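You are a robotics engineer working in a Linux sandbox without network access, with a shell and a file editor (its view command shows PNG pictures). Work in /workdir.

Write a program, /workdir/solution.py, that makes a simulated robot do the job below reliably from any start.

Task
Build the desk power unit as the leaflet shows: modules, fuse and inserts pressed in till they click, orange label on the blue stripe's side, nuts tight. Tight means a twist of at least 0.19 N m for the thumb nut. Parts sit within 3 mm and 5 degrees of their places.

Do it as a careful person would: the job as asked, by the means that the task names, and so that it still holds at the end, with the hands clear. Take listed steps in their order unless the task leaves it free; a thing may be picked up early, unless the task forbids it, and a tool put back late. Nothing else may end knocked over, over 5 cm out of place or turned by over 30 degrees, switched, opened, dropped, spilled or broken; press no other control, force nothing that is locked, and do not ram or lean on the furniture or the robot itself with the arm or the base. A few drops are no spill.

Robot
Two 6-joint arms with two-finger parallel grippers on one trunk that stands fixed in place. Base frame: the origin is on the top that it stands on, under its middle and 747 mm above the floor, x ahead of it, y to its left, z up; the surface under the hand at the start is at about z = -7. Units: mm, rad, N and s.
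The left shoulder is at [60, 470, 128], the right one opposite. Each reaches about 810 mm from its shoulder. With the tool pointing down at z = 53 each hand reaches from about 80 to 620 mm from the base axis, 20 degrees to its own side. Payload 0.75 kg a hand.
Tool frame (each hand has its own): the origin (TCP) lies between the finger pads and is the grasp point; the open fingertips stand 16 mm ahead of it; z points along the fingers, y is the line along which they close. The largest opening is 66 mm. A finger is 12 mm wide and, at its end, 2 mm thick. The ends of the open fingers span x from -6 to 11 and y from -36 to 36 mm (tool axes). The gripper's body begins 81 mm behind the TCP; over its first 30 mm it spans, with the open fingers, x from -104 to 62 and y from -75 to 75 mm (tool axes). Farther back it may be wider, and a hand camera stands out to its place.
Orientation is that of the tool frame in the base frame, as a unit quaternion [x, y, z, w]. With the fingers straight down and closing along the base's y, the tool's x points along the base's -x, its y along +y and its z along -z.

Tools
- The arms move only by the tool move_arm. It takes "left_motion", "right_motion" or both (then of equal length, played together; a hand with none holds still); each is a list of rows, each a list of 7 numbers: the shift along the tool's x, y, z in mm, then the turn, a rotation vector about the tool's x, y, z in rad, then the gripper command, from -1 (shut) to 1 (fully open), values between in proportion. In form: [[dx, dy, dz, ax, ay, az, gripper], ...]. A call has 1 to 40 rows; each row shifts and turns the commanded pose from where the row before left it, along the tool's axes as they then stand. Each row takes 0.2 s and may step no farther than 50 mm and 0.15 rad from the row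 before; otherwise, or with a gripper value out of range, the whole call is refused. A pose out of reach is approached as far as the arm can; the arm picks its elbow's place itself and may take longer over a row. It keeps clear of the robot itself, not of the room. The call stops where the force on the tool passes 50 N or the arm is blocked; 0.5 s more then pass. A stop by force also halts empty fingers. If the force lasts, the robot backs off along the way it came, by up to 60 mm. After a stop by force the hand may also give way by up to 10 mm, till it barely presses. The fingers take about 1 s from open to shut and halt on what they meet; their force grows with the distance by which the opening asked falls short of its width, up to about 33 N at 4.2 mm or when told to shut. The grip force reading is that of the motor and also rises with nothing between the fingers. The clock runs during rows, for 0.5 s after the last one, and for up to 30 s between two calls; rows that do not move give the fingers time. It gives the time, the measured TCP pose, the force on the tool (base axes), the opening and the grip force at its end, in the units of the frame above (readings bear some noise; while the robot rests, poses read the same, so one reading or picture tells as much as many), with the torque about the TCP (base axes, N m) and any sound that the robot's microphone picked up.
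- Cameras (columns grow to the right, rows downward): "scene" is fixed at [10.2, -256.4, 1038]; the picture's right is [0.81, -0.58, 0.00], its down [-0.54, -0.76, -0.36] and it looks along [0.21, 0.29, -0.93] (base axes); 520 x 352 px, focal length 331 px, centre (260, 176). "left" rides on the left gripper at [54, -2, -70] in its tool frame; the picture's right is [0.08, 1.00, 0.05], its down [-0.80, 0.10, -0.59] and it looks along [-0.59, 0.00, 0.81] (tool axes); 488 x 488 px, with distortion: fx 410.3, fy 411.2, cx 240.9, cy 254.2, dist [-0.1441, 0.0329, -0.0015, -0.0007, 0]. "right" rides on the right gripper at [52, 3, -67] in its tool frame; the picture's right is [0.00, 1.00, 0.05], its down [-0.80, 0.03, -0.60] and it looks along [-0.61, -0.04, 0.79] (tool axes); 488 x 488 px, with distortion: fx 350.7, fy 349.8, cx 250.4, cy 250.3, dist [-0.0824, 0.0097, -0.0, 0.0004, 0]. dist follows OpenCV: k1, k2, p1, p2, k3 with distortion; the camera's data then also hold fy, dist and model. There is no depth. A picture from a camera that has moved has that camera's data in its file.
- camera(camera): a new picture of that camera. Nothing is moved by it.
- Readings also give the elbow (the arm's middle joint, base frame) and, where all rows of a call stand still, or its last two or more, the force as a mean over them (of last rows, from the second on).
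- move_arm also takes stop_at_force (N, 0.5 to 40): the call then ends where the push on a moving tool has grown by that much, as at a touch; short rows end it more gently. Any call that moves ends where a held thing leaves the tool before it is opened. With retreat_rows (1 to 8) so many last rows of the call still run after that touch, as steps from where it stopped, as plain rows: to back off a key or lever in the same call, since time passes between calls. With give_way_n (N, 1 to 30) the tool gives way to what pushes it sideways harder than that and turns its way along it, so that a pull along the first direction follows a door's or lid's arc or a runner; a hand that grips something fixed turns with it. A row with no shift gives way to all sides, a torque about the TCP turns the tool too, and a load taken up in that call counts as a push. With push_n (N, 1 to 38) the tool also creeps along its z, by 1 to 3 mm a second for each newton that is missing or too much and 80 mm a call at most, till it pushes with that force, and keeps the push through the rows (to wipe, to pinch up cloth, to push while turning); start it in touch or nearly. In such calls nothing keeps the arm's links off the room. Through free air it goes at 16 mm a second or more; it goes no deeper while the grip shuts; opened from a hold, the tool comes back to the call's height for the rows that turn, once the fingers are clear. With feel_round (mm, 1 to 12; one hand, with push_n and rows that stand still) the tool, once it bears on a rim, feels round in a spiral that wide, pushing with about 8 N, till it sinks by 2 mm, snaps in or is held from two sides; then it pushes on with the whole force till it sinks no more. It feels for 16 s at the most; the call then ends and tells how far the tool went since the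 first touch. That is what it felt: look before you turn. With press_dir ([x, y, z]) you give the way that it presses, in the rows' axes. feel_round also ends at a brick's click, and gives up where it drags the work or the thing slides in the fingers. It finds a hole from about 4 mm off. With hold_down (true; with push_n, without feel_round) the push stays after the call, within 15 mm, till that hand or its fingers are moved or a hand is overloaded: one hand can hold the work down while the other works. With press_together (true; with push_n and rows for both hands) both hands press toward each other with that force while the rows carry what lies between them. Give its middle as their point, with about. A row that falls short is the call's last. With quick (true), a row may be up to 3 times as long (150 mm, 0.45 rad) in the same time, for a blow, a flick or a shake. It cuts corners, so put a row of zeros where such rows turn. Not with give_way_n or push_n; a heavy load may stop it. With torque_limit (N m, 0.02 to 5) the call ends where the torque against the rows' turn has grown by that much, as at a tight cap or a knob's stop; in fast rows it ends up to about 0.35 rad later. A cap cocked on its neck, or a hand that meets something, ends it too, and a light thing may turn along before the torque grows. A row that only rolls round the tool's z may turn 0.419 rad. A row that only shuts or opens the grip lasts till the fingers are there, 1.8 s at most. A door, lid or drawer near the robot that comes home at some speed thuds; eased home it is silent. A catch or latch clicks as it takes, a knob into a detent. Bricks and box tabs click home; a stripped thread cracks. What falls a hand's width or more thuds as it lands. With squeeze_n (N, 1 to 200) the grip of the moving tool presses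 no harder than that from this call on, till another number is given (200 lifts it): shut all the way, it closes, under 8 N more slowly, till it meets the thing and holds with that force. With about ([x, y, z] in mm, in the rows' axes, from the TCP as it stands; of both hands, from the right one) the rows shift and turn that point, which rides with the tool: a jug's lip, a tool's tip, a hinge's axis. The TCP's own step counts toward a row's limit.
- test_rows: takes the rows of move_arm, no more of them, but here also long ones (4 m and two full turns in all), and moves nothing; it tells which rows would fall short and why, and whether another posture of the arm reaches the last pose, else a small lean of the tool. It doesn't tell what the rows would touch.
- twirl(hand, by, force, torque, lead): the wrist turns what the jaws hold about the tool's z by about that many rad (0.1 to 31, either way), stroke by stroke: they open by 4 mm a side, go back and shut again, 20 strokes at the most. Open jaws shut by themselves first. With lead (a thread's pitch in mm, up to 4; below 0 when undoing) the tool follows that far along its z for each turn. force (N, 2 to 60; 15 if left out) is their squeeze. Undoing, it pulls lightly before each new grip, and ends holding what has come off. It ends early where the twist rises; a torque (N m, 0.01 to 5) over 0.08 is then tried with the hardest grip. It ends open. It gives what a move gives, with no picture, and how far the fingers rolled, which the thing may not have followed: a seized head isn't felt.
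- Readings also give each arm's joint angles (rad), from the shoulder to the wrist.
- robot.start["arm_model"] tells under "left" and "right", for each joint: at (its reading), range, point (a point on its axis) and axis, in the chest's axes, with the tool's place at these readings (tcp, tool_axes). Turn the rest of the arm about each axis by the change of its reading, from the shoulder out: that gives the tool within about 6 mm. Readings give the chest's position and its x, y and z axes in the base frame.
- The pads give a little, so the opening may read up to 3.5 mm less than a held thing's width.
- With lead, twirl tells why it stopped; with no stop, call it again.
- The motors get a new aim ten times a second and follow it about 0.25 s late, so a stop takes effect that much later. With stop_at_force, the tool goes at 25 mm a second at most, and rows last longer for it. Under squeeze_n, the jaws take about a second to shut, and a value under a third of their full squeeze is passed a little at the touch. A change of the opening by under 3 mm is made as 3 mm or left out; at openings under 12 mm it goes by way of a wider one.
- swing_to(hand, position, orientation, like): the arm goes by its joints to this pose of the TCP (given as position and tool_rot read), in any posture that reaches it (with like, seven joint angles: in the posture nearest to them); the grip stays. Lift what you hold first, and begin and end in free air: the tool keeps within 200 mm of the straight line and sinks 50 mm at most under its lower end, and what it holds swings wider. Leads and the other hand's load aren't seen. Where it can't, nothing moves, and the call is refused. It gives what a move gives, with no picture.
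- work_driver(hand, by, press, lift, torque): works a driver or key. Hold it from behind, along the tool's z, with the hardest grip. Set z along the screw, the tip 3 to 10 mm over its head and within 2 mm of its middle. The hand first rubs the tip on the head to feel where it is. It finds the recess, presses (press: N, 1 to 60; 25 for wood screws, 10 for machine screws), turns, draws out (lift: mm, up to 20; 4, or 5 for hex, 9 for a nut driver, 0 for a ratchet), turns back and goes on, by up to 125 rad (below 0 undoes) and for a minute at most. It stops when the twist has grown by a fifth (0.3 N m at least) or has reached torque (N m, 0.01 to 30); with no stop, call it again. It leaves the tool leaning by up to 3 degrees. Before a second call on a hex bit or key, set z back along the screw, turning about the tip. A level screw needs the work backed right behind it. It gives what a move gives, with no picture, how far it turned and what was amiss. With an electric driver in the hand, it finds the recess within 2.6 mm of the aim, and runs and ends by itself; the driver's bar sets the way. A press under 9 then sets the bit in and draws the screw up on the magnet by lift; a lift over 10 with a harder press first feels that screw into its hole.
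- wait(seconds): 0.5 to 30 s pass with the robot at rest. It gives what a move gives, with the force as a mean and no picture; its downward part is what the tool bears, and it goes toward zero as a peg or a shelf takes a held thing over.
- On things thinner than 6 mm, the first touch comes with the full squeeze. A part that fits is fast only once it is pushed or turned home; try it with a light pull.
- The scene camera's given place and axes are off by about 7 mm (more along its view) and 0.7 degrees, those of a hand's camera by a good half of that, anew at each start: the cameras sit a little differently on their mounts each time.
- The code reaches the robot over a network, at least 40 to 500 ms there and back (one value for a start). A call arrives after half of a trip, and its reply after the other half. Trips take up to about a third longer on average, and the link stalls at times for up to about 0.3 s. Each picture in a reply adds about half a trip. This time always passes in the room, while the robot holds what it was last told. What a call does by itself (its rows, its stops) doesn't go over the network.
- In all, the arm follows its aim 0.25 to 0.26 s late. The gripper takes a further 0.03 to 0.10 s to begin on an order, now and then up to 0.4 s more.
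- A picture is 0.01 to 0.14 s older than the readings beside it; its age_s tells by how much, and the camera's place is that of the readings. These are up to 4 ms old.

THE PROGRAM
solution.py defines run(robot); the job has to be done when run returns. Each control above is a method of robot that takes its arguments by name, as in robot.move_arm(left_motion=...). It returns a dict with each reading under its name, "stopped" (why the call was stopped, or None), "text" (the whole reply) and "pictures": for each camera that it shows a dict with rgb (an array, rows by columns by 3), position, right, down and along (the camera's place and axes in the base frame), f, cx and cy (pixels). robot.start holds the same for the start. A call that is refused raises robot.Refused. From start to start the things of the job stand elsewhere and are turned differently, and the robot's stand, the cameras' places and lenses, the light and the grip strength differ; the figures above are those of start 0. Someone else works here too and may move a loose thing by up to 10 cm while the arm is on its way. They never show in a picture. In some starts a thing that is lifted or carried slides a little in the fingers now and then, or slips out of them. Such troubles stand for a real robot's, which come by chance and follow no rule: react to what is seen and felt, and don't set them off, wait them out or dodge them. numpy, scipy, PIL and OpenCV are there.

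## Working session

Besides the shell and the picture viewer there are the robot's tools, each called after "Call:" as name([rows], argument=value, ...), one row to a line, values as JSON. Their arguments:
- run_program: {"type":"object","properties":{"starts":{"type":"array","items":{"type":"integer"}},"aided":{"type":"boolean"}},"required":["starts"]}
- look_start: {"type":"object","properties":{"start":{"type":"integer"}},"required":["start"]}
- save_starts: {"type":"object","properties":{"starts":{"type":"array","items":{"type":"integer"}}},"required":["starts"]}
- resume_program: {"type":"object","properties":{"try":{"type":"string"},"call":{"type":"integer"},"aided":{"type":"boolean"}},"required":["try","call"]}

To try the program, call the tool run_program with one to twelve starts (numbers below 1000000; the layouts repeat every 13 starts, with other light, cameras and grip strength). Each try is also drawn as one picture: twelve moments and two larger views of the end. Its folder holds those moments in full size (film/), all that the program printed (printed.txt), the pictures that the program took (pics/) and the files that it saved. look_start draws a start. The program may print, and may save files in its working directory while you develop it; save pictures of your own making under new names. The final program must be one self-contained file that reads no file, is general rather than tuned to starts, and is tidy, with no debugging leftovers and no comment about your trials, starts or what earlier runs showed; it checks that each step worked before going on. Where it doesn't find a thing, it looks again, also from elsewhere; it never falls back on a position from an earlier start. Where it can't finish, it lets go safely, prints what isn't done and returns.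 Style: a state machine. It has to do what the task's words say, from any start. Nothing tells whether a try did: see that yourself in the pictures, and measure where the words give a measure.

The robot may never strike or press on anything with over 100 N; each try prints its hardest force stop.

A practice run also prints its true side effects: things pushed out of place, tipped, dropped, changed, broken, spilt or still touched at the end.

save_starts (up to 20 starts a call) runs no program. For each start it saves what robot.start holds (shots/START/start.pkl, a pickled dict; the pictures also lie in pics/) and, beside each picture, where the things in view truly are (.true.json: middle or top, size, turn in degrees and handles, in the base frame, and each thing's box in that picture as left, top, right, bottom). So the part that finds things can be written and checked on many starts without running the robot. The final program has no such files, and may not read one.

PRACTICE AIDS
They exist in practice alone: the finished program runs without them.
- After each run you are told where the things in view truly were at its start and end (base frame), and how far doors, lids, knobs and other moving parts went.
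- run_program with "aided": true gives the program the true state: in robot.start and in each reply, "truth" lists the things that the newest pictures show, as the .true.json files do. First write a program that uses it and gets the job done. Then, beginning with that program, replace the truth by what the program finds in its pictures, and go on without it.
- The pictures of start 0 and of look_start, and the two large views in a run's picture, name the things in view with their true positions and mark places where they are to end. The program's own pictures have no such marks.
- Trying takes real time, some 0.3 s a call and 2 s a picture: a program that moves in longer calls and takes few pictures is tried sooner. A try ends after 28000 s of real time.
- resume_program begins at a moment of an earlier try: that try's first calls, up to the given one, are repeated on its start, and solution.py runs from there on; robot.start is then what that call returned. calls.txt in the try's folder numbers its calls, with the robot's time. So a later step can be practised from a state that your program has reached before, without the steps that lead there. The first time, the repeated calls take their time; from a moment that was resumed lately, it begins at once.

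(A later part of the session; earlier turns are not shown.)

```bash
cd /workdir && cat src/f_world.py src/g_find.py
```

```text
# --------------------------------------------------------------------------------------
# The things on the bench.
# --------------------------------------------------------------------------------------

SLIP = np.array([1, 0, 1, 0, 1, 0])


def doubts(across, up, tilt, spin):
    return np.array([across, across, up, tilt * DEG, tilt * DEG, spin * DEG])


class Thing:
    """Something that rests on the table or rides in a hand; its base is None while its place is unknown."""

    def __init__(self, belief, kind):
        self.belief, self.kind, self.shape = belief, kind, kind.shape
        self.slots = belief.add(np.zeros(6))
        self.size_slots = np.r_[Belief.SIZE, belief.add([0.07 if kind is LEAFLET else 0.2 / kind.length])]
        self.rest((0, 0), 0, kind.leans[0])
        self.base = None

    def rest(self, spot, yaw, lean, spin=0, floor=0.0):
        """From now on it lies at about this spot, so high over the table, in this stance or one that looks alike."""
        self.holder, self.base, self.face = None, upright((*spot[:2], floor), yaw), self.kind.face(lean, spin)
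        self.votes = {stance: 0.3 * (stance[1] == spin) for stance in self.kind.alike(lean, spin)}
        self.votes[lean, spin] += 0.1
        turned = min(10, 700 / self.kind.length)
        up, tilt = (3, turned / 2) if floor else (0.5, 2) if lean > 45 else (0.2, 0.03)
        self.belief.loosen(self.slots, doubts(8, up, tilt, turned), 0)

    @property
    def stance(self):
        """The likeliest lean and spin."""
        return max(self.votes, key=self.votes.get)

    def ride(self, arm, grasp):
        """From now on it moves with the arm's tool, squared up between the fingers."""
        pad = shift(*PAD)
        off = unnudge(inv(arm.pose @ pad) @ self.pose @ grasp @ pad)
        self.holder, self.base = arm, pad @ nudge(off * SLIP)
        self.face = sized(inv(grasp @ pad), 1 / self.belief.size)
        self.belief.loosen(self.slots, np.array([1.5, 0.4, 1.5, 0.8 * DEG, 1.5 * DEG, 0.8 * DEG]), 0)

    def sit(self, trough, seat):
        """From now on it moves with the trough, in which it has about this pose."""
        self.holder, self.base, self.face = trough, seat, np.eye(4)
        self.belief.loosen(self.slots, doubts(0.4, 2.5, 40 / self.kind.length, 60 / self.kind.length), 0)

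    def size_at(self, x):
        return x[self.size_slots].sum()

    def pose_at(self, x):
        ground = self.holder.pose_at(x) if self.holder else shift(z=x[Belief.TABLE])
        return ground @ self.base @ nudge(x[self.slots]) @ sized(self.face, self.size_at(x))

    @property
    def pose(self):
        return self.pose_at(self.belief.x)

    @property
    def cloud(self):
        return apply(self.pose, self.shape.cloud * self.size_at(self.belief.x))

    def view_at(self, picture, x):
        """The map from the nominal shape into the frame of the picture's camera."""
        return picture.eye(x) @ self.pose_at(x) @ grow(self.size_at(x))

    def match(self, picture, others=()):
        """Fits the thing to the picture; the others may hide some of it."""
        belief = self.belief
        between = np.setxor1d(picture.slots, self.holder.slots) if self.holder else picture.slots
        root = belief.root(np.r_[Belief.TABLE, self.size_slots, self.slots, between])
        screens = [(other.shape, other.view_at(picture, belief.x)) for other in others
                   if other is not self and other.base is not None and other.share_in(picture) > 0]
        fit = fit_anywhere(picture, self.shape, lambda x: self.view_at(picture, belief.x + root @ x),
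                           root.shape[1], screens)
        if fit:
            fit.root = root
        return fit

    def recognise(self, picture, others=()):
        """Fits a resting thing to a picture in each of the stances that look alike, and keeps the likeliest."""
        fits = {}
        for stance in self.votes:
            self.face = self.kind.face(*stance)
            fits[stance] = self.match(picture, others)
        if all(fits.values()) and any(fit.good for fit in fits.values()):
            for stance, fit in fits.items():
                self.votes[stance] += fit.merit + 0.2 * fit.colouring * np.sqrt(fit.count)
        self.face, fit = self.kind.face(*self.stance), fits[self.stance]
        note("recognise", self, picture, fit)
        if fit and fit.good:
            self.belief.adopt(fit)
        return fit

    def share_in(self, picture):
        return picture.shows(apply(picture.eye(self.belief.x), self.cloud)).mean()

    def track(self, picture, others=()):
        """Brings the thing's pose up to date from a picture, also if all of it has slid a little.
        Tells how clearly it shows, from 0 to 1."""
        belief = self.belief
        loose = doubts(4, 4, 7, 7) * (SLIP + 0.1) if self.holder else doubts(6, 0, 0, 600 / self.kind.length)
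        belief.loosen(self.slots, loose / 40)
        fit, spread = self.match(picture, others), belief.spread.copy()
        if fit and (fit.quality < 0.68 or norm(fit.x) > 2.5):
            belief.loosen(self.slots, loose)
            slid = self.match(picture, others)
            if slid.merit > fit.merit + 0.4 and slid.share_moved(self.view_at(picture, belief.x)) > 0.6:
                note("say", "   slid", fit.quality, slid.quality, (slid.root @ slid.x)[self.slots] * [1, 1, 1, 57, 57, 57])
                fit = slid
            else:
                belief.spread = spread
        note("fit", self, picture, fit)
        if not (fit and fit.good):
            return 0.0
        belief.adopt(fit)
        return fit.quality
# --------------------------------------------------------------------------------------
# Finding things in pictures.
# --------------------------------------------------------------------------------------

BENCH = lattice(np.arange(-40, 731, 10.0), np.arange(-630, 631, 10.0), [0.0]).reshape(-1, 3)
ASKEW = 28
Guess = collections.namedtuple("Guess", "score spot yaw lean floor pictures")


def overview(reply, belief):
    """The fixed camera's picture in this reply."""
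    slots = belief.add(doubts(7, 12, 0.7, 0.7))
    picture = Picture(reply["pictures"]["scene"], lambda x: nudge(x[slots]) @ inv(picture.pose), slots)
    return picture


def stencil(shape, pose, spacing):
    """What shows of a shape from above: points on edges, their directions, and for each colour its points."""
    eye = apply(inv(pose), Z * 5000)
    edges = shape.edges_from(eye)
    facing = np.maximum(edges[:, 6:9] @ unit(eye), edges[:, 9:12] @ unit(eye))
    edges = edges[(facing > 0.2) | (norm(edges[:, 6:9]) == 0)]
    lengths = np.r_[0, np.cumsum(norm(edges[:, 3:6] - edges[:, :3]))]
    count = int(np.clip(lengths[-1] / spacing, 24, 140))
    part, index = np.modf(np.interp((np.arange(count) + 0.5) / count, lengths / lengths[-1], range(len(lengths))))
    a, b = edges[index.astype(int), :3], edges[index.astype(int), 3:6]
    points = a + (b - a) * part[:, None]
    keep = ~shape.hides(eye, points, -0.15)
    along = (b - a)[keep] @ pose[:3, :3].T
    spots, colours = shape.spots_from(eye)
    return (apply(pose, points[keep]), np.arctan2(along[:, 1], along[:, 0]),
            {colour: apply(pose, spots[colours == colour]) for colour in colours})


class Overhead:
    """A picture redrawn as seen from straight above, in which all places of a shape are scored at once."""

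    def __init__(self, picture, belief):
        self.picture, self.layers = picture, {}
        self.eye = picture.eye(belief.x) @ shift(z=belief.table)
        height = inv(self.eye)[2, 3]
        self.cell = np.clip(height / 135, 1.3, 5.0)
        local = apply(self.eye, BENCH)
        shown = np.vstack([BENCH[picture.shows(local) & (norm(local) < 2.1 * height)], place(inv(self.eye))])[:, :2]
        self.corner = shown.min(0) - 10
        self.cells = 4 * np.ceil((shown.max(0) + 10 - self.corner) / self.cell / 4).astype(int)

    def layer(self, height):
        """At this height over the table, the evidence for each direction of an edge and for each colour."""
        level = round(height / self.cell / 2.6)
        if level not in self.layers:
            axes = [start + (np.arange(0, n, 4) + 1.75) * self.cell for start, n in zip(self.corner, self.cells)]
            local = apply(self.eye, lattice(*axes, [level * self.cell * 2.6])[:, :, 0].swapaxes(0, 1))
            pixels, seen = (cv2.resize(coarse.astype(np.float32), None, fx=8, fy=8)
                            for coarse in (self.picture.project(local), self.picture.shows(local)))
            rgb, seen = sample(self.picture.rgb, pixels), seen > 0.8
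            edges = edge_maps(rgb, seen)
            usual = 0.15 + 1.2 * cv2.blur(edges.mean(0), (15, 15))
            layer = dict(enumerate(edges - usual))
            for name, tint in tints(cv2.blur(rgb, (2, 2))[::2, ::2], self.picture.table_colour).items():
                layer[name] = (tint + 2 * cv2.dilate(tint, np.ones((3, 3)))) / 3 - 0.6
            self.layers[level] = {name: (100 * one * seen[::2, ::2]).astype(np.int16) for name, one in layer.items()}
        return self.layers[level]

    def gather(self, points, names):
        """The mean evidence at these points, for every place of their origin."""
        total = np.zeros(self.cells[::-1], np.int16)
        for (i, j), height, name in zip(np.round(points[:, :2] / self.cell).astype(int).tolist(), points[:, 2], names):
            part = self.layer(height)[name][max(j, 0):min(j, 0) or None, max(i, 0):min(i, 0) or None]
            total[max(-j, 0):min(-j, 0) or None, max(-i, 0):min(-i, 0) or None] += part
        return total * np.float32(0.01 / len(points))


class Scan:
    """For every place in an overhead picture, the best score of a resting shape and the turn that gives it."""

    def __init__(self, overhead, thing, lean, floor, size):
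        self.picture, self.corner, self.cell = overhead.picture, overhead.corner, overhead.cell
        self.lean, self.floor, self.how = lean, floor, (lean, floor, size)
        pose = shift(z=floor) @ grow(size) @ thing.kind.face(lean)
        points, directions, colours = stencil(thing.shape, pose, 2.5 * self.cell)
        period = 2 * np.pi if lean % 180 else thing.kind.period
        steps = np.ceil(period * norm(points[:, :2]).max() / self.cell / 2)
        self.yaws = np.linspace(0, period, min(int(steps), 180), False)
        if thing.kind is LEAFLET:  # It stands with its face toward the robot.
            self.yaws = self.yaws[np.cos(self.yaws) < -0.7]
        top, self.best = np.full(overhead.cells[::-1], -1, np.float32), np.zeros(overhead.cells[::-1], np.uint8)
        for index, yaw in enumerate(self.yaws):
            spin = turn(Z * yaw)
            score = overhead.gather(apply(spin, points), np.round((directions + yaw) * 8 / np.pi + 4).astype(int) % 8)
            if colours:
                score += 0.6 * np.min([overhead.gather(apply(spin, spots), itertools.repeat(colour))
                                       for colour, spots in colours.items()], 0)
            np.putmask(self.best, score > top, index)
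            np.maximum(top, score, out=top)
        self.score = (top * 100).astype(np.int8)
        rows, columns = np.nonzero((top == cv2.dilate(top, np.ones((15, 15)))) & (top > 0.1))
        self.peaks = (self.corner + self.cell * np.column_stack([columns, rows]))[np.argsort(-top[rows, columns])[:4]]

    def near(self, spot, reach=14):
        """The best score near a spot, with its place and turn."""
        low, high = np.maximum((spot + [[-reach], [reach]] - self.corner) / self.cell, 0).round().astype(int)
        window = self.score[low[1]:high[1], low[0]:high[0]]
        if not window.size:
            return 0.0, spot, 0.0
        i, j = low + np.unravel_index(window.argmax(), window.shape)[::-1]
        return self.score[j, i] / 100, self.corner + self.cell * np.array([i, j]), self.yaws[self.best[j, i]]


class Bench:
    """All that is on the bench; the things that are easiest to tell come first."""

    def __init__(self, belief, arms):
        robot = Shape().box(0, 0, 90, 90, 0, 45).box(0, 0, 45, 45, 45, 350)
        for x, y, z in (arm.shoulder for arm in arms):
            for width, height in ((204, 10), (136, 55), (136, 90), (132, z), (126, z + 50)):
                robot.box(x, y, width, width, height, height)
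            robot.box(350, y + np.sign(y) * 130, 700, 0, 120, 120)
        self.belief, self.fixtures, self.clutter = belief, robot.cloud, robot.cloud
        self.things = [Thing(belief, kind) for kind in (FRAME, TROUGH, LEAFLET, HOLDER, SWITCH, DATA, CHARGER, SOCKET,
                                                        SOCKET, FUSE_MODULE, INSERT, INSERT, CARRIER, NUT, NUT)]
        self.trough, self.built = self.things[1], []

    @property
    def missing(self):
        return [thing for thing in self.things if thing.base is None]

    def cloud(self, *without):
        """Points in all that stands on the bench."""
        return np.vstack([self.clutter] + [thing.cloud for thing in self.things
                                           if thing.base is not None and thing not in without])

    def carve_clutter(self, pictures):
        """Takes for an obstacle all that rises from the table, looks black from every side and is no known thing."""
        heights = np.array([5, 18, 32, 50, 70, 90, 115, 140, 170])
        self.clutter = self.fixtures
        free = (BENCH[:, 0] > 200) & (cKDTree(self.cloud()[:, :2]).query(BENCH[:, :2])[0] > 28)
        points = BENCH[free, None] + Z * (heights + self.belief.table)[:, None]
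        seen, black = np.zeros((2, *points.shape[:2]))
        for picture in pictures:
            local = apply(picture.eye(self.belief.x), points)
            shade = cv2.erode(cv2.blur(picture.rgb.mean(2), (5, 5)), np.ones((5, 5))) / picture.table_colour.mean()
            shown = picture.shows(local)
            seen += shown
            black += shown & (sample(shade, picture.project(local)) < 0.5)
        solid = np.cumprod(black > 0.74 * seen + 0.3, 1) > 0
        self.clutter = np.vstack([self.fixtures, points[solid & solid[:, 1:2]]])

    def search(self, things, pictures, any_lean=False, floors=(0,), witnesses=(), least=0.75):
        """Looks for the things in the pictures, on the table or on higher floors of the unit. The witnesses are
        further pictures that only confirm, and a find has to be worth more than the least."""
        scans = {thing.kind: [] for thing in things}
        for picture in pictures:
            overhead = Overhead(picture, self.belief)
            for thing in {thing.kind: thing for thing in things}.values():
                doubt = np.sqrt(self.belief.spread.diagonal()[thing.size_slots].sum())
                steps = np.array([-1.1, 0, 1.1] if doubt * thing.kind.length > 8 else [0])
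                sizes = thing.size_at(self.belief.x) + doubt * steps
                leans = thing.kind.leans if any_lean or thing.kind is HOLDER else thing.kind.leans[:1]
                scans[thing.kind] += [Scan(overhead, thing, *how) for how in itertools.product(leans, floors, sizes)]
        for thing in things:
            self.identify(thing, self.guesses(thing, scans[thing.kind]), pictures, witnesses, least)

    def guesses(self, thing, scans):
        """The likeliest places for the thing that no other thing has taken."""
        def is_free(spot, floor):
            if floor:
                return norm(below - spot).min() < 12 and norm(twins - spot).min(initial=99) > radius
            return norm(taken - spot).min(initial=99) > radius

        taken, radius = self.cloud(thing)[len(self.clutter):, :2], min(thing.kind.width / 2, 24)
        twins = np.reshape([other.pose[:2, 3] for other in self.built if other.kind is thing.kind], (-1, 2))
        below = self.trough.cloud[:, :2] if any(scan.floor for scan in scans) else None
        found = []
        for scan in scans:
            alike = [other for other in scans if other.how == scan.how]
            for peak in scan.peaks:
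                if is_free(peak, scan.floor):
                    views = sorted(((*other.near(peak), other.picture) for other in alike), key=lambda view: -view[0])
                    best, spot, yaw, _ = views[0]
                    score = best + sum(np.clip(view[0], -0.1, 0.3) for view in views[1:2] + views[2:][-2:]) / 2
                    pictures = [view[3] for view in views[:3] if view[0] >= best / 2]
                    found.append(Guess(score, spot, yaw, scan.lean, scan.floor, pictures))
        kept, usual, most = [], thing.kind.leans[0], 3 + len({scan.floor for scan in scans})
        for guess in sorted(found, key=lambda guess: -guess.score):
            alike = [other for other in kept if other.lean == guess.lean]
            is_new = all(norm(guess.spot - other.spot) > 20 or guess.floor != other.floor for other in alike)
            is_likely = all(guess.score > 0.6 * other.score for other in kept if other.lean in (guess.lean, usual))
            if is_new and is_likely and len(alike) < (most if guess.lean == usual else 2):
                kept.append(guess)
        if kept and thing.kind is TROUGH:
            along = turn(Z * kept[0].yaw)[:2, 0]
            kept[2:] = [kept[0]._replace(spot=kept[0].spot + along * off) for off in (-PITCH, PITCH)]
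        return kept

    def identify(self, thing, guesses, pictures, witnesses, least):
        """Fits the thing where it was thought to be and at each guess, and keeps the best, if that is good enough."""
        def weigh(score, pictures):
            further = sorted(witnesses, key=lambda picture: -thing.share_in(picture))[:5]
            fits = [fit for fit in (thing.recognise(picture, self.things) for picture in pictures + further) if fit]
            worth = sum((fit.quality + 0.4 * fit.colouring - 0.004 * fit.x @ fit.x) * fit.count for fit in fits)
            worth = worth / (1 + sum(fit.count for fit in fits)) + score / 4
            worth -= 0.25 * any(norm(twin.cloud.mean(0) - thing.cloud.mean(0)) < 1.2 * width for twin in twins)
            outcomes.append((worth * any(fit.good for fit in fits), belief.x, belief.spread, dict(vars(thing))))
            belief.x, belief.spread = x.copy(), spread.copy()

        belief, width = self.belief, thing.kind.width
        twins = [one for one in self.things if one.kind is thing.kind and one is not thing and one.base is not None]
        x, spread = belief.x.copy(), belief.spread.copy()
        outcomes = [(least, x, spread, {**vars(thing), "base": None})]
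        if thing.base is not None:
            weigh(guesses[0][0] + 0.1 if guesses else 0, pictures)
        for score, spot, yaw, lean, floor, best in guesses:
            quarters = range(0, 360 if thing.kind.length < 60 else 1, 90)
            stances = [(yaw + quarter * DEG, lean, 0) for quarter in quarters if lean % 180 or not quarter]
            stances += [(yaw - spin * DEG, ASKEW, spin) for spin in quarters if floor and not lean and quarters[-1]]
            for stance in stances:
                thing.rest(spot, *stance, floor)
                weigh(score - 0.5 * bool(floor and stance[1] and thing.kind.length > 40), best)
        note("identify", thing, outcomes, pictures)
        _, belief.x, belief.spread, state = max(outcomes, key=lambda outcome: outcome[0])
        vars(thing).update(state)
```

```bash
cd /workdir && cat src/h_plan.py; sed -n 1,230p src/i_job.py
```

```text
# --------------------------------------------------------------------------------------
# Choosing grasps, places to set a part down, and ways through the room.
# --------------------------------------------------------------------------------------

LANE_X = 270.0
NO_WAY = 1000.0


def hand_boxes(gap):
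    """The fingers, the camera and the gripper's body in the tool's frame, on the side of its +y."""
    y = gap / 2
    return np.array([[(-4, y, 8), (10, y + 5, 16)], [(-10, y, -10), (13, y + 13, 8)],
                     [(-20, y, -35), (20, y + 25, -10)], [(-32, 0, -81), (30, y + 42, -35)],
                     [(30, 0, -100), (70, 24, -62)], [(-40, 0, -230), (62, max(62, y + 42), -81)],
                     [(-104, 0, -145), (-40, 62, -104)]])


def box_distance(points, boxes):
    """For each box, how far the nearest point is outside it."""
    beyond = abs(points[:, None] - boxes.mean(1)) - np.diff(boxes, axis=1)[:, 0] / 2
    return (norm(np.maximum(beyond, 0)) + np.minimum(beyond.max(2), 0)).min(0, initial=200)


def squeeze_cost(distance, scale):
    return np.logaddexp(0, (scale - distance) / scale * 2).sum() + np.maximum(-distance, 0).sum()


def hand_cost(pose, gap, cloud):
    """How tight it is for the hand at this pose among the points of the cloud."""
    local = apply(inv(pose), cloud)
    local = local[(abs(local[:, 0]) < 140) & (abs(local[:, 1]) < 110) & (local[:, 2] < 50)]
    local[:, 1] = abs(local[:, 1])
    return squeeze_cost(box_distance(local, hand_boxes(gap)), np.array([3, 3, 4, 6, 8, 10, 10]))


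def level_enough(tools):
    """Whether the fingers close level and the tool points more or less down."""
    return (abs(tools[..., 2, 1]) < 0.18) & (tools[..., 2, 2] < -np.cos(53 * DEG))


def pose_cost(arm, tool, gap, cloud):
    """How awkward this pose of the tool is for the arm."""
    slack = min(arm.slack(tool), arm.slack(shift(z=70) @ tool) + 0.1)
    if slack < 0.1:
        return NO_WAY
    lean = np.arccos(min(1.0, -tool[2, 2]))
    return 1 + (lean / (25 * DEG)) ** 2 + squeeze_cost(slack - 0.1, 0.08) + hand_cost(tool, gap, cloud)


def around(pose, cloud):
    return cloud[norm(cloud - place(pose)) < 270]


class Hold:
    """An arm's grasp: the tool's pose in a part's frame. Only a square one will do to build the part in."""

    def __init__(self, arm, grasp, width, square, cost):
        self.arm, self.grasp, self.width, self.square, self.cost = arm, grasp, width, square, cost
        self.opening = min(FULL_GAP, width + 16)


def holds_of(kind, size, arms):
    spins = np.arange(0, 2 * np.pi - 0.01, np.pi if kind is FRAME else min(kind.period, np.pi / 2))
    is_round = kind.period < np.pi / 2
    ways = [(shift(x, 0, kind.head * size) @ turn(Z * spin), is_round or abs(np.sin(spin)) < 0.1, abs(x) / 30)
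            for spin in spins for x in ((-45, 0, 45) if kind is FRAME else (0,))]
    if kind in (INSERT, CARRIER):
        ways += [(shift(z=kind.top / 2 * size) @ turn(X * side * np.pi / 2), False, 3) for side in (-1, 1)]
        ways += [(pose @ turn(X * skew * DEG), False, cost + 1) for pose, _, cost in ways for skew in (-18, 18)]
    widths = [np.ptp(kind.shape.cloud @ pose[:3, 1]) * size for pose, _, _ in ways]
    return [Hold(arm, pose @ turn(Y * pitch * DEG) @ DOWN @ shift(*-PAD), width, square, cost)
            for (pose, square, cost), width in zip(ways, widths) for pitch in range(-180, 180, 15) for arm in arms]


class Leg:
    """The first part of the cheapest chain of grasps that takes a part to its seat: a hold, and either the
    seat's number or a stop at which the part is set down. Tool poses like the shunned ones count as dearer."""

    def __init__(self, arms, bench, part, seats, shunned):
        self.arms, self.part, self.cloud = arms, part, bench.cloud(part)
        self.holds = holds_of(part.kind, part.belief.size, arms)
        self.grasps = np.array([hold.grasp for hold in self.holds])
        self.stops, self.stop_costs = [], np.zeros((0, len(self.holds)))
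        square = np.array([hold.square for hold in self.holds])
        built = bench.trough.cloud + Z * 10
        beside = np.vstack([bench.cloud(part, bench.trough), built[norm((built - place(seats[0]))[:, :2]) > 70]])
        self.seat_costs = np.array([self.costs_at(seat, beside, square)
                                    + 20 * np.minimum((seat @ self.grasps)[:, 2, 0], 0) ** 2 for seat in seats])
        first = self.costs_at(part.pose, self.cloud)
        apart = inv(np.reshape(shunned, (-1, 1, 4, 4))) @ part.pose @ self.grasps
        first += 3.5 * ((norm(apart[..., :3, 3]) < 20) & (np.trace(apart, axis1=2, axis2=3) > 3.8)).sum(0) ** 1.5
        if (first + self.costs_to_go()[0]).min() > first.min() + self.seat_costs.min() + 2:
            self.add_stops()
        held, lying = self.costs_to_go()
        best = (first + held).argmin()
        self.hold, self.cost, self.seat, self.stop = self.holds[best], first[best] + held[best], None, None
        if self.seat_costs[:, best].min() <= held[best]:
            self.seat = self.seat_costs[:, best].argmin()
        elif self.stops:
            self.stop = self.stops[(self.stop_costs[:, best] + lying).argmin()]

    def costs_at(self, pose, cloud, allowed=True):
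        """The cost of each hold while the part has this pose."""
        tools, costs, cloud = pose @ self.grasps, np.full(len(self.holds), NO_WAY), around(pose, cloud)
        for index in np.flatnonzero(level_enough(tools) & allowed):
            hold = self.holds[index]
            costs[index] = hold.cost + pose_cost(hold.arm, tools[index], hold.opening, cloud)
        return costs

    def add_stops(self):
        """Also considers setting the part down on the way, to turn it or to hand it to the other arm."""
        part, kind, belief = self.part, self.part.kind, self.part.belief
        grid = lattice(np.arange(130, 480, 15.0), np.arange(-360, 361, 15.0)).reshape(-1, 2)
        room = cKDTree(self.cloud[:, :2]).query(grid)[0] - 0.7 * kind.length * belief.size
        reach = np.array([norm(grid - arm.shoulder[:2]) for arm in self.arms])
        own = reach[np.argmin([norm(place(part.pose) - arm.shoulder) for arm in self.arms])]
        spots = []
        for worth, count in ((np.minimum(room, 40) - np.maximum(reach.max(0) - 540, 0) / 3, 4),
                             (np.minimum(room, 150) - reach.max(0) / 9, 2),
                             (np.minimum(room, 90) - abs(own - 380) / 6, 1)):
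            worth[room < 8] = -NO_WAY
            for _ in range(count):
                if worth.max() > -NO_WAY:
                    spots.append(grid[worth.argmax()])
                    worth[norm(grid - spots[-1]) < 50] = -NO_WAY
        stances, (lean, spin) = {(kind.leans[0], 0)}, part.stance
        if abs(lean - kind.leans[0]) > 20 or lean and spin:
            stances |= {(lean, spin) for lean in kind.leans for spin in range(0, 360 if lean % 180 else 1, 90)}
        self.stops = [(spot, yaw, lean, spin) for spot in spots for lean, spin in sorted(stances)
                      for yaw in np.arange(12) * 30 * DEG]
        for spot, yaw, lean, spin in self.stops:
            pose = upright((*spot, belief.table), yaw) @ sized(kind.face(lean, spin), belief.size)
            self.stop_costs = np.vstack([self.stop_costs, self.costs_at(pose, self.cloud) + 0.5])

    def costs_to_go(self):
        """The least cost from each hold on, and from each stop on."""
        held = self.seat_costs.min(0)
        for _ in range(4):
            lying = (self.stop_costs + held).min(1)
            held = np.minimum(held, (self.stop_costs + lying[:, None]).min(0, initial=2 * NO_WAY))
        return held, lying


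def route(arm, goal, cloud):
    """Three paths of joint angles that lead up, across and down to the goal."""
    start, routes = arm.pose, []
    if arm.load:
        in_hand, points = inv(start) @ arm.load.pose, arm.load.shape.cloud * arm.belief.size
        load_box = np.array([[points.min(0), points.max(0)]])
    for rise, first, second in itertools.product((0, 30, 60, 100, 150), (0, 0.5, 1), (0, 0.5, 1)):
        height = min(start[2, 3], goal[2, 3]) + rise
        over = [shift(z=max(0, height - pose[2, 3])) @ pose for pose in (start, goal)]
        lane = [shift((LANE_X - pose[0, 3]) * share) @ pose for pose, share in zip(over, (first, second))]
        bends = [start, over[0], *lane, over[1], goal]
        routes.append((norm(np.diff([place(pose) for pose in bends], axis=0)).sum() / 300, bends))
    best = np.inf, None
    for cost, (_, up, a, b, down, _) in sorted(routes, key=lambda one: one[0]):
        if cost >= best[0]:
            break
        paths = arm.line(start, up), arm.line(up, a) + arm.sweep(a, b) + arm.line(b, down), arm.line(down, goal)
        tight = 0
        for pose in map(arm.forward, itertools.chain(*paths)):
            near = around(pose, cloud)
            cramp = hand_cost(pose, arm.gap, near + Z * 10) + 40 * max(0, 0.03 - arm.slack(pose))
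            if arm.load:
                cramp += squeeze_cost(box_distance(apply(inv(pose @ in_hand), near), load_box), 8)
            tight = max(tight, cramp) + cramp / 20
            if cost + tight >= best[0]:
                break
        else:
            best = cost + tight, paths
    return best[1]
# --------------------------------------------------------------------------------------
# The job: the leaflet's steps, and the state machine that works through them.
# --------------------------------------------------------------------------------------


class Step:
    """A part's way into the trough: it meets its seat at the height mouth over its home and is let go at the height
    loose. A part that clicks is then pressed home with the fingertips, these being press_gap apart."""

    def __init__(self, kind, home, mouth, loose, press_gap=None):
        self.kind, self.home, self.mouth, self.loose, self.press_gap = kind, shift(*home), mouth, loose, press_gap
        self.seats = [self.home @ turn(Z * spin) for spin in np.arange(0, 2 * np.pi - 0.01, kind.period)]


def bay(number):
    return (number - 2.5) * PITCH


MODULES = SWITCH, FUSE_MODULE, SOCKET, SOCKET, DATA, CHARGER
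STEPS = ([Step(kind, (bay(number), 0, RIM - PLATE_FOOT), 29.0, 1.0, 34) for number, kind in enumerate(MODULES)]
         + [Step(INSERT, (bay(4) + x, 3.19, 32.4), 16.9, 4.0, 9) for x in (-10.68, 10.68)]
         + [Step(CARRIER, (bay(1), 0, 31.4), 18.8, 4.0, 7), Step(FRAME, (0, 0, RIM), STUD_TOP - RIM, 0.0)]
         + [Step(NUT, (x, 0, RIM + FRAME_TOP), 13.5, 6.8) for x in (-STUD_X, STUD_X)])

# Where each hand stands to survey its side of the bench: ahead, aside, and turned inward by so many degrees.
LOOKOUTS = ((200, 0, -90), (440, 180, -60), (260, 420, 0), (200, 480, 0), (320, 420, 30), (440, 420, 60),
            (440, 240, 90), (200, 120, 90), (440, 180, 180), (320, 420, 150))
MOST_SETBACKS = 8
STROKE_END = 2.9
TWIST_WANTED, TWIST_ENOUGH = 0.38, 0.26


class Job:
    """Each state is a method that does its part of the work, checks it, and gives the next state."""

    def __init__(self, robot):
        self.robot, self.belief = robot, Belief()
        self.arms = [Arm(robot, self.belief, name) for name in ("left", "right")]
        self.bench = Bench(self.belief, self.arms)
        self.trough, self.steps = self.bench.trough, list(STEPS)
        self.part = self.leg = self.seat = self.origin = self.last_seen = None
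        self.shunned, self.floors, self.fast = [], [0], False
        self.setbacks = self.plans = self.fastenings = self.clarity = 0

    def run(self, state):
        while state:
            note("state", self, state)
            try:
                state = state()
            except (Trouble, self.robot.Refused, np.linalg.LinAlgError) as trouble:
                print(f"Setback: {trouble}.")
                note("say", "TROUBLE", trouble)
                self.setbacks += 1
                if state == self.give_up:
                    break
                state = self.recover if self.setbacks <= MOST_SETBACKS + 2 else self.give_up
        for step in self.steps:
            print(f"Not done: the {step.kind.name} is not built in.")

    @property
    def step(self):
        return self.steps[0]

    # ---- States ----

    def survey(self):
        """Looks over the whole bench and finds all that is on it."""
        pictures = [self.look_from(arm, pose) for arm, pose in self.lookouts()]
        scenes = [overview(self.robot.start, self.belief), self.scene()]
        bench = self.bench
        bench.search([thing for thing in bench.missing if thing.kind.length > 200], scenes,
                     witnesses=pictures, least=0.95)
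        bench.search(bench.missing, pictures)
        bench.search(bench.missing, pictures, any_lean=True)
        bench.carve_clutter(pictures + scenes[1:])
        if self.trough.base is None:
            raise Trouble("the trough is nowhere to be seen")
        return self.choose

    def choose(self):
        """Takes up the next step, with the part for it that lies nearest."""
        if not self.steps:
            return self.finish
        self.last_seen = place(self.in_trough(self.step.home))
        self.part = min((thing for thing in self.bench.things if thing.kind is self.step.kind),
                        key=lambda thing: np.inf if thing.base is None else norm(place(thing.pose) - self.last_seen))
        self.shunned, self.floors, self.setbacks, self.plans, self.belief.clicks = [], [0], 0, 0, 0
        self.belief.loosen([Belief.TABLE, Belief.SIZE], [1.5, 0.004])
        for arm in self.arms:
            self.belief.loosen(arm.slots[:6], JOINT_ERROR / 8)
        return self.plan

    def hunt(self):
        """Looks for the part round where it was seen last, and then farther and farther off."""
        views = sorted(self.lookouts(), key=lambda view: norm((apply(view[1], (-110, 0, 0)) - self.last_seen)[:2]))
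        pictures = []
        for some in (views[:3], views[3:6], views[6:12], views[12:], []):
            pictures += [self.look_from(*view) for view in sorted(some, key=lambda view: view[0].name)]
            self.bench.search([self.part], pictures[-len(some):], True, self.floors, least=0.95 if some else 0.75)
            if self.part.base is not None:
                self.seat = min(self.step.seats, key=lambda seat: norm(rotvec(self.offset(seat))))
                return self.settle_in() if self.is_in() else self.plan
        self.setbacks += MOST_SETBACKS // 2
        raise Trouble(f"the {self.part.kind.name} is nowhere to be seen")

    def plan(self):
        """Picks the hand and the grasp, and where that hand is to take the part."""
        if self.part.base is None:
            return self.hunt
        self.plans += 1
        seats = self.step.seats
        self.leg = Leg(self.arms, self.bench, self.part, [self.in_trough(seat) for seat in seats], self.shunned)
        note("leg", self)
        if self.leg.cost >= NO_WAY or self.plans > 4 * MOST_SETBACKS:
            self.lose_part()
            raise Trouble(f"there is no way to fetch the {self.part.kind.name}")
        self.seat = None if self.leg.stop else seats[self.leg.seat]
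        return self.inspect

    def inspect(self):
        """Sees from above whether the part still lies as the plan has it."""
        part, hold, arm = self.part, self.leg.hold, self.leg.hold.arm
        planned, self.last_seen = part.pose, place(part.pose)
        tool = planned @ hold.grasp
        pitch, cloud = np.arcsin(tool[2, 0]), around(tool, self.bench.cloud())
        inward = unit((arm.shoulder - place(tool)) * (1, 1, 0))
        views = []
        for share, pull, rise in itertools.product((1, 0.6, 0.3, 0), (0, 15, -15, 30, -30), (50, 30)):
            view = shift(*inward * pull + Z * rise) @ tool @ turn(Y * -pitch * share) @ shift(20, 0, -40)
            cost = hand_cost(view, hold.opening, cloud + Z * 20) + 40 * max(0, 0.12 - arm.slack(view))
            views.append((cost + (abs(pull) - rise) / 50 - share / 2, view))
        arm.set_gap(hold.opening)
        self.shunned.append(tool)
        self.go(arm, min(views, key=lambda view: view[0])[1])
        self.shunned.pop()
        self.bench.search([part], [arm.snap()], True, {0, part.base[2, 3]}, least=max(0.75, 0.9 - self.plans / 80))
        return self.pick if self.lies_as(planned) else self.plan

    def pick(self):
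        """Grips the part and lifts it a little."""
        part, hold, arm = self.part, self.leg.hold, self.leg.hold.arm
        planned = part.pose
        self.shunned.append(planned @ hold.grasp)
        self.glide(arm, shift(z=6) @ planned @ hold.grasp @ shift(z=-18))
        fit = part.recognise(arm.snap(), self.bench.things)
        if not (fit and fit.good and self.lies_as(planned)):
            self.shunned.pop()
            arm.glide(shift(z=30) @ arm.pose)
            return self.plan
        self.mind_hand(arm)
        arm.settle(part.pose @ hold.grasp @ shift(z=-20), within=2.5, tries=2)
        self.mind_hand(arm)
        self.glide(arm, part.pose @ hold.grasp, pace=5)
        arm.settle(part.pose @ hold.grasp, within=0.8, tries=2)
        arm.set_gap(0, squeeze_n=200)
        note("say", "gap", arm.gap, hold.width, unnudge(inv(part.pose @ hold.grasp) @ arm.pose))
        if not hold.width - (4 if hold.square else 9) < arm.gap < hold.width + 3:
            raise Trouble(f"the fingers did not close on the {part.kind.name} as they should")
        self.origin = place(part.base)[:2], yaw_of(part.base), *part.stance, part.base[2, 3]
        part.ride(arm, hold.grasp)
        arm.load = part
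        self.belief.clicks = min(self.belief.clicks, 0)
        self.glide(arm, shift(z=22) @ arm.pose, pace=10)
        if not part.track(arm.snap(), self.bench.things) and self.seat is not None:
            raise Trouble(f"the {part.kind.name} sits badly in the fingers")
        self.shunned.pop()
        return self.relay if self.seat is None else self.bring

    def relay(self):
        """Sets the part down where it can be gripped anew."""
        self.set_down(self.leg.hold.arm, *self.leg.stop)
        return self.plan

    def bring(self):
        """Carries the part to just over its seat."""
        arm, mouth = self.leg.hold.arm, self.step.mouth
        self.go(arm, self.aim(mouth + 30))
        if not self.trough.track(arm.snap(), self.bench.things):
            self.find_trough()
            self.go(arm, self.aim(mouth + 30))
        if self.step.kind is FRAME:
            helper = self.other(arm)
            end = np.sign(apply(inv(self.trough.pose), helper.shoulder)[0])
            lookout = shift(end * STUD_X, 0, STUD_TOP + 85) @ turn(Z * np.pi * (end < 0)) @ turn(Y * 30 * DEG)
            helper.set_gap(FULL_GAP)
            self.go(helper, self.in_trough(lookout) @ DOWN, alone=False)
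        self.glide(arm, self.aim(mouth + 12), pace=8)
        return self.enter

    def enter(self):
        """Lines the part up by sight, lowers it into its seat, feeling for that if need be, and lets go."""
        arm, step = self.leg.hold.arm, self.step
        self.clarity = 0
        for attempt in range(7):
            self.line_up(arm, turn(Z * 2.4 * attempt)[:3, 0] * min(attempt, 3) / 4)
            hover = arm.pose[2, 3]
            self.lower(arm, feel=step.kind is not NUT or attempt % 2)
            if self.is_in():
                state = self.settle_in()
                self.let_go(arm)
                return state
            arm.glide(shift(z=hover + 7 - arm.pose[2, 3]) @ arm.pose, pace=3)
        self.put_back(arm)
        if step.kind is FUSE_MODULE:
            self.part.votes[self.part.stance] -= 3
        raise Trouble(f"the {step.kind.name} does not go into its seat")

    def check(self):
        """Looks whether the part is in its seat, and whether it is home and fast there."""
        part, step = self.part, self.step
        arm, spot = self.best_hand(step.home @ shift(z=step.kind.top), FULL_GAP)
        arm.set_gap(max(arm.gap, 45))
        for distance in (25, 50):
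            self.go(arm, self.touching(spot) @ shift(z=-distance))
            picture = arm.snap()
            part.sit(self.trough, sized(self.seat @ shift(z=self.height() / 2), self.belief.size))
            if self.trough.track(picture, self.bench.things) and part.track(picture, self.bench.things):
                break
        else:
            self.lose_part(fell=True)
            raise Trouble(f"the {step.kind.name} does not show in its seat")
        note("height", self, "check")
        if step.press_gap:
            self.fast = self.has_clicked() or self.fastenings > 2 and self.height() < 1
        if self.fast and self.height() < 2:
            self.bench.things.remove(part)
            self.bench.built.append(part)
            self.trough.shape = self.trough.shape.joined(part.shape, place(step.home))
            self.steps.pop(0)
            return self.choose
```

```bash
cd /workdir && sed -n 231,560p src/i_job.py
```

```text
        self.fastenings += 1
        if self.fastenings % 4:
            return self.tighten if step.kind is NUT else self.press
        if self.height() > step.loose + 3 and not self.has_clicked():
            part.rest(place(part.pose), yaw_of(part.pose), 0, floor=part.pose[2, 3] - self.belief.table)
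        raise Trouble(f"the {step.kind.name} does not go home")

    def press(self):
        """Presses the part down with the fingertips, harder and harder, till it clicks; one that jams is wiggled."""
        step = self.step
        gap = (step.press_gap or 49) * self.belief.size
        arm, spot = self.best_hand(step.home @ shift(z=min(step.kind.top, PLATE_TOP)), gap)
        arm.set_gap(gap)
        above = shift(z=max(self.height(), 0) + 5) @ self.touching(spot)
        self.go(arm, shift(z=8) @ above)
        self.trough.track(arm.snap(), self.bench.things)
        above = shift(z=max(self.height(), 0) + 5) @ self.touching(spot)
        self.glide(arm, above, pace=4)
        arm.settle(above, TIP, within=0.8)
        arm.glide(self.touching(spot), pace=2, rest=3)
        heard, strain = self.fast, 0
        for force in (10, 8, 8, 7, 6, 6, 5, 5) if step.press_gap else (8,):
            if arm.force[2] > (15 if heard else 28 if self.has_clicked() else 41) or arm.reply["stopped"]:
                break
            heard = self.has_clicked()
            strain += arm.push_down(min(force, 44 - arm.force[2], 4 if heard else force))
            note("say", "  push", arm.force, self.belief.clicks, arm.reply["stopped"])
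            if self.fastenings > 1 and 14 < arm.force[2] < 36 and not self.has_clicked():
                arm.wiggle(1.2)
                note("say", "  wiggled", arm.force, arm.pose[2, 3])
        if not arm.reply["stopped"]:
            arm.follow([arm.joints - strain], pace=10)
        arm.glide(shift(z=20) @ arm.pose, pace=10)
        return self.check

    def tighten(self):
        """Runs the nut down and twists it tight, while the other hand holds the unit down at its far end."""
        far_end = shift(-self.step.home[0, 3], 0, RIM + FRAME_TOP)
        arm = min(self.arms, key=lambda arm: norm(place(self.part.pose) - arm.shoulder)
                  - norm(place(self.in_trough(far_end)) - arm.shoulder))
        self.go(arm, shift(z=60) @ self.on_nut(arm, -STROKE_END, PAD))
        helper = self.hold_down(self.other(arm), far_end)
        peaks = []
        for _ in range(14):
            self.grip_nut(arm, -STROKE_END, PAD * (0.4, 1, 1), squeeze=18)
            if not arm.roll_to(STROKE_END, pace=0.3, torque_limit=0.11):
                peaks.append(self.twist_nut(arm))
                self.fast = peaks[-1] > TWIST_WANTED or sum(peak > TWIST_ENOUGH for peak in peaks) > 1
                if self.fast:
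                    break
        self.let_go(arm)
        helper.glide(shift(z=60) @ helper.pose, pace=10)
        return self.check

    def recover(self):
        """Frees the hands after a setback, and goes on from what the pictures then show."""
        for arm in self.arms:
            if arm.load and arm.gap < 3:
                arm.load = None
                self.lose_part(fell=True)
            if arm.load and self.seat is not None and self.has_clicked() and self.is_in():
                arm.load = None
                self.settle_in()
            if arm.load:
                self.put_back(arm)
            elif arm.pose[2, 3] < 120:
                self.let_go(arm)
        if self.setbacks > MOST_SETBACKS or not self.steps:
            return self.finish
        if not self.part:
            return self.survey
        self.find_trough()
        return self.check if self.part.holder else self.plan

    def give_up(self):
        """Sets what is still held straight down, and takes the hands away."""
        for arm in self.arms:
            if arm.load:
                drop = arm.load.cloud[:, 2].min() - self.belief.table
                arm.load = None
                arm.glide(shift(z=-drop) @ arm.pose, pace=5, stop_at_force=12)
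                self.let_go(arm)
        self.finish()

    def finish(self):
        """Takes both hands clear of the work."""
        for arm in self.arms:
            self.go(arm, arm.park, alone=False)
            arm.set_gap(FULL_GAP)

    # ---- Moving ----

    def other(self, arm):
        return self.arms[arm is self.arms[0]]

    def go(self, arm, pose, alone=True):
        """Takes a hand to a pose by a clear way; unless told otherwise, the other hand gets out of the way first."""
        other = self.other(arm)
        if alone and norm(place(other.pose) - place(other.park)) > 60:
            self.go(other, other.park, alone=False)
        hand = apply(other.pose, lattice((-104, -20, 62), (-70, 0, 70), (-200, -140, -85)).reshape(-1, 3))
        for path in route(arm, pose, np.vstack([self.bench.cloud(arm.load), hand])):
            if not arm.follow(path):
                raise Trouble(f"the {arm.name} arm was stopped: {arm.reply['stopped']}")
        if norm(place(arm.pose) - place(pose)) > 12:
            self.glide(arm, pose, within=45)

    def glide(self, arm, pose, pace=20, within=15):
        if not arm.glide(pose, pace) or norm(place(arm.pose) - place(pose)) > within:
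            raise Trouble(f"the {arm.name} hand did not get where it was sent")

    def mind_hand(self, arm):
        """A torque about the fingertips tells that the hand bears on something farther back."""
        if norm(arm.torque) > 0.6 + 0.15 * self.setbacks:
            raise Trouble(f"the {arm.name} hand touches something")

    def line_up(self, arm, aside):
        """Brings the held part to just over its seat's mouth, and so far aside."""
        kind = self.step.kind
        hover, within = (self.step.mouth + 5, 0.7) if kind is FRAME else (self.step.mouth + 3, 0.45)
        self.watch()
        self.glide(arm, shift(*aside) @ self.aim(hover), pace=2)
        for _ in range(2):
            self.watch()
            foot = place(inv(arm.pose) @ self.part.pose)
            arm.settle(shift(*aside) @ self.aim(hover), foot, within, radius=max(35, kind.length / 2))

    def lower(self, arm, feel):
        """Lowers the held part into its seat as far as it goes freely."""
        step = self.step
        arm.glide(shift(z=step.mouth - 6 - self.height()) @ arm.pose, pace=1.2)
        if step.kind is FRAME:
            self.watch()
        note("height", self, "down")
        before = step.mouth
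        for push in (5, 7, 9, 11):
            height = self.height()
            stuck, before = height > before - 2.5, height
            if height < step.loose + 2 or stuck and (self.is_in() or not feel):
                return
            if not self.is_in_line() or norm(arm.torque) > 1.3:
                return
            if stuck:
                arm.play([arm.reading] * 3, push_n=push, feel_round=3, press_dir=(-arm.pose[2, :3]).tolist())
            else:
                arm.glide(self.aim(step.loose), pace=3)
            self.watch()
            feel = self.height() < step.mouth - 2.5
            note("height", self, "felt" if stuck else "in")

    def let_go(self, arm):
        arm.load = None
        if arm.grip == -1:
            arm.set_gap(max(arm.gap + 13, 20), squeeze_n=200)
        arm.glide(shift(z=12) @ arm.pose @ shift(z=-25), pace=10)

    def put_back(self, arm):
        arm.glide(shift(z=35) @ arm.pose, pace=6)
        self.set_down(arm, *self.origin)

    def set_down(self, arm, spot, yaw, lean, spin, floor=0.0):
        part = arm.load
        rest = upright((*spot, self.belief.table + floor), yaw) @ sized(part.kind.face(lean, spin), self.belief.size)
        self.go(arm, shift(z=22) @ rest @ inv(part.pose) @ arm.pose)
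        part.track(arm.snap(), self.bench.things)
        arm.glide(shift(z=-1.5) @ rest @ inv(part.pose) @ arm.pose, pace=4)
        part.rest(spot, yaw, lean, spin, floor)
        self.let_go(arm)

    def best_hand(self, spot, gap, arms=None):
        """The arm that can best set its fingertips on this spot of the unit, and the spot turned to suit it."""
        def cost(arm, turned):
            tool = self.touching(turned)
            return pose_cost(arm, tool, gap, cloud) + abs(arm.inverse(tool) - arm.joints).sum() / 12

        cloud = self.bench.cloud(self.trough, self.part)
        spots = [spot @ turn(Z * spin) @ turn(Y * pitch * DEG)
                 for spin in (0, np.pi) for pitch in (0, -10, 10, -20, 20)]
        return min(itertools.product(arms or self.arms, spots), key=lambda choice: cost(*choice))

    def hold_down(self, arm, spot):
        """Sets the fingertips down on the frame, to both sides of a stud."""
        gap = 41 * self.belief.size
        _, spot = self.best_hand(spot, gap, [arm])
        arm.set_gap(gap)
        self.go(arm, shift(z=45) @ self.touching(spot), alone=False)
        for height, pace in ((22, 10), (0, 3)):
            self.trough.track(arm.snap(), self.bench.things)
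            self.glide(arm, shift(z=height) @ self.touching(spot), pace)
        arm.push_down(8)
        return arm

    def on_nut(self, arm, roll, point):
        """The upright pose in which this point of the tool is in the nut's head and the wrist is rolled so far."""
        head = shift(*apply(self.part.pose, Z * (NUT.head + 0.5) * self.belief.size)) @ DOWN
        return head @ turn(Z * (roll - arm.side * (arm.inverse(head) + arm.angles - arm.joints)[5])) @ shift(*-point)

    def grip_nut(self, arm, roll, point, squeeze):
        """Takes a new grip on the nut; gives the twist that the wrist shows when it turns freely."""
        arm.set_gap(38 * self.belief.size)
        arm.roll_to(roll - 0.05)
        arm.roll(0.05)
        idle = arm.twist
        self.part.sit(self.trough, sized(self.seat @ shift(z=self.height()), self.belief.size))
        for _ in range(4):
            picture = arm.snap()
            if not (self.trough.track(picture, self.bench.things) and self.part.track(picture, self.bench.things)):
                raise Trouble("the thumb nut does not show on its stud")
            goal = self.on_nut(arm, roll, point)
            above = arm.pose[2, 3] - goal[2, 3]
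            if above < 4:
                break
            self.glide(arm, shift(z=18 * (above > 25)) @ goal, pace=6)
        arm.settle(goal, point, within=0.8)
        arm.set_gap(0, squeeze_n=squeeze)
        note("height", self, "gripped %.1f" % arm.gap)
        if abs(arm.gap - 24.3 * self.belief.size) > 3:
            raise Trouble("the fingers missed the thumb nut")
        return max(idle, 0)

    def twist_nut(self, arm):
        """Turns the nut on slowly with the hardest grip; gives the most twist that it bore."""
        idle, peak = self.grip_nut(arm, min(arm.side * arm.angles[5], STROKE_END - 0.8), PAD, squeeze=200), 0
        for _ in range(14):
            arm.roll(0.04, pace=0.03)
            peak = max(peak, arm.twist - idle)
            note("say", "  twist %.2f %.2f" % (arm.twist, idle), arm.gap)
            if peak > TWIST_WANTED:
                break
        return peak

    # ---- Seeing ----

    def lookouts(self):
        return [(arm, upright((ahead, -arm.side * aside, 240), arm.side * turned * DEG) @ DOWN)
                for arm in self.arms for ahead, aside, turned in LOOKOUTS]

    def look_from(self, arm, pose):
        self.go(arm, pose)
        arm.set_gap(FULL_GAP)
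        return arm.snap(keep=True)

    def scene(self):
        for arm in sorted(self.arms, key=lambda arm: -norm(place(arm.pose) - place(arm.park)))[:1]:
            self.go(arm, arm.park)
        return overview(self.robot.camera(camera="scene"), self.belief)

    def find_trough(self):
        before = self.trough.base
        self.bench.search([self.trough], [self.scene()])
        if self.trough.base is None:
            self.trough.base = before
            self.bench.search([self.trough], [self.look_from(arm, pose) for arm, pose in self.lookouts()
                                              if not arm.load and abs(pose[1, 3]) < 200])
        if self.trough.base is None:
            self.trough.base = before
            raise Trouble("the trough is nowhere to be seen")

    def watch(self):
        """Sees where the held part and the trough now are, with each hand that is near them."""
        for arm in self.arms if self.step.kind is FRAME else [self.part.holder]:
            picture = arm.snap()
            clarity = self.part.track(picture, self.bench.things)
            if not clarity or arm.load and clarity < self.clarity - 0.25:
                raise Trouble(f"the {self.part.kind.name} has shifted in the fingers")
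            if not self.trough.track(picture, self.bench.things):
                raise Trouble("the trough does not show where it should")
            if arm.load:
                self.clarity = max(self.clarity, clarity)

    def lose_part(self, fell=False):
        """Forgets where the part is; one that fell may lie on the unit or in its seat."""
        step = self.step
        self.last_seen = place(self.part.pose)
        self.part.base = self.part.holder = None
        if fell:
            levels = step.home[2, 3] + step.loose, step.home[2, 3] + step.mouth / 2, RIM, RIM + FRAME_TOP
            self.floors = {0, *(4 * round((FEET + level) * self.belief.size / 4) for level in levels)}

    def settle_in(self):
        """Takes note that the part lies in its seat; gives the state that follows."""
        self.part.sit(self.trough, sized(self.seat @ shift(z=self.height()), self.belief.size))
        self.fastenings, self.fast = 0, self.step.kind is FRAME
        return self.check

    def has_clicked(self):
        return bool(self.step.press_gap) and self.belief.clicks > 0

    def is_in_line(self):
        offset = self.offset(self.seat)
        return norm(offset[:2, 3]) < 5.5 and norm(rotvec(offset)) < 20 * DEG

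    def is_in(self):
        return self.is_in_line() and self.height() < self.step.loose + 0.35 * (self.step.mouth - self.step.loose)

    def lies_as(self, planned):
        if self.part.base is None:
            return False
        change = unnudge(inv(planned) @ self.part.pose)
        return norm(change[:3]) < 20 and norm(change[3:]) < 14 * DEG

    def in_trough(self, local):
        return self.trough.pose @ sized(local, self.belief.size)

    def touching(self, spot):
        """The tool's pose with its fingertips on a spot of the unit."""
        return self.in_trough(spot) @ DOWN @ shift(*-TIP)

    def aim(self, height):
        """The tool's pose that holds the part so high over its home."""
        return self.in_trough(self.seat @ shift(z=height)) @ inv(self.part.pose) @ self.part.holder.pose

    def offset(self, seat):
        return inv(self.in_trough(seat)) @ self.part.pose

    def height(self):
        """How high the part is over its home; for the frame, its higher end."""
        ends = np.outer((-1, 1), X) * STUD_X * self.belief.size * (self.step.kind is FRAME)
        return apply(self.offset(self.seat), ends)[:, 2].max() / self.belief.size


def run(robot):
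    job = Job(robot)
    job.run(job.survey)
```

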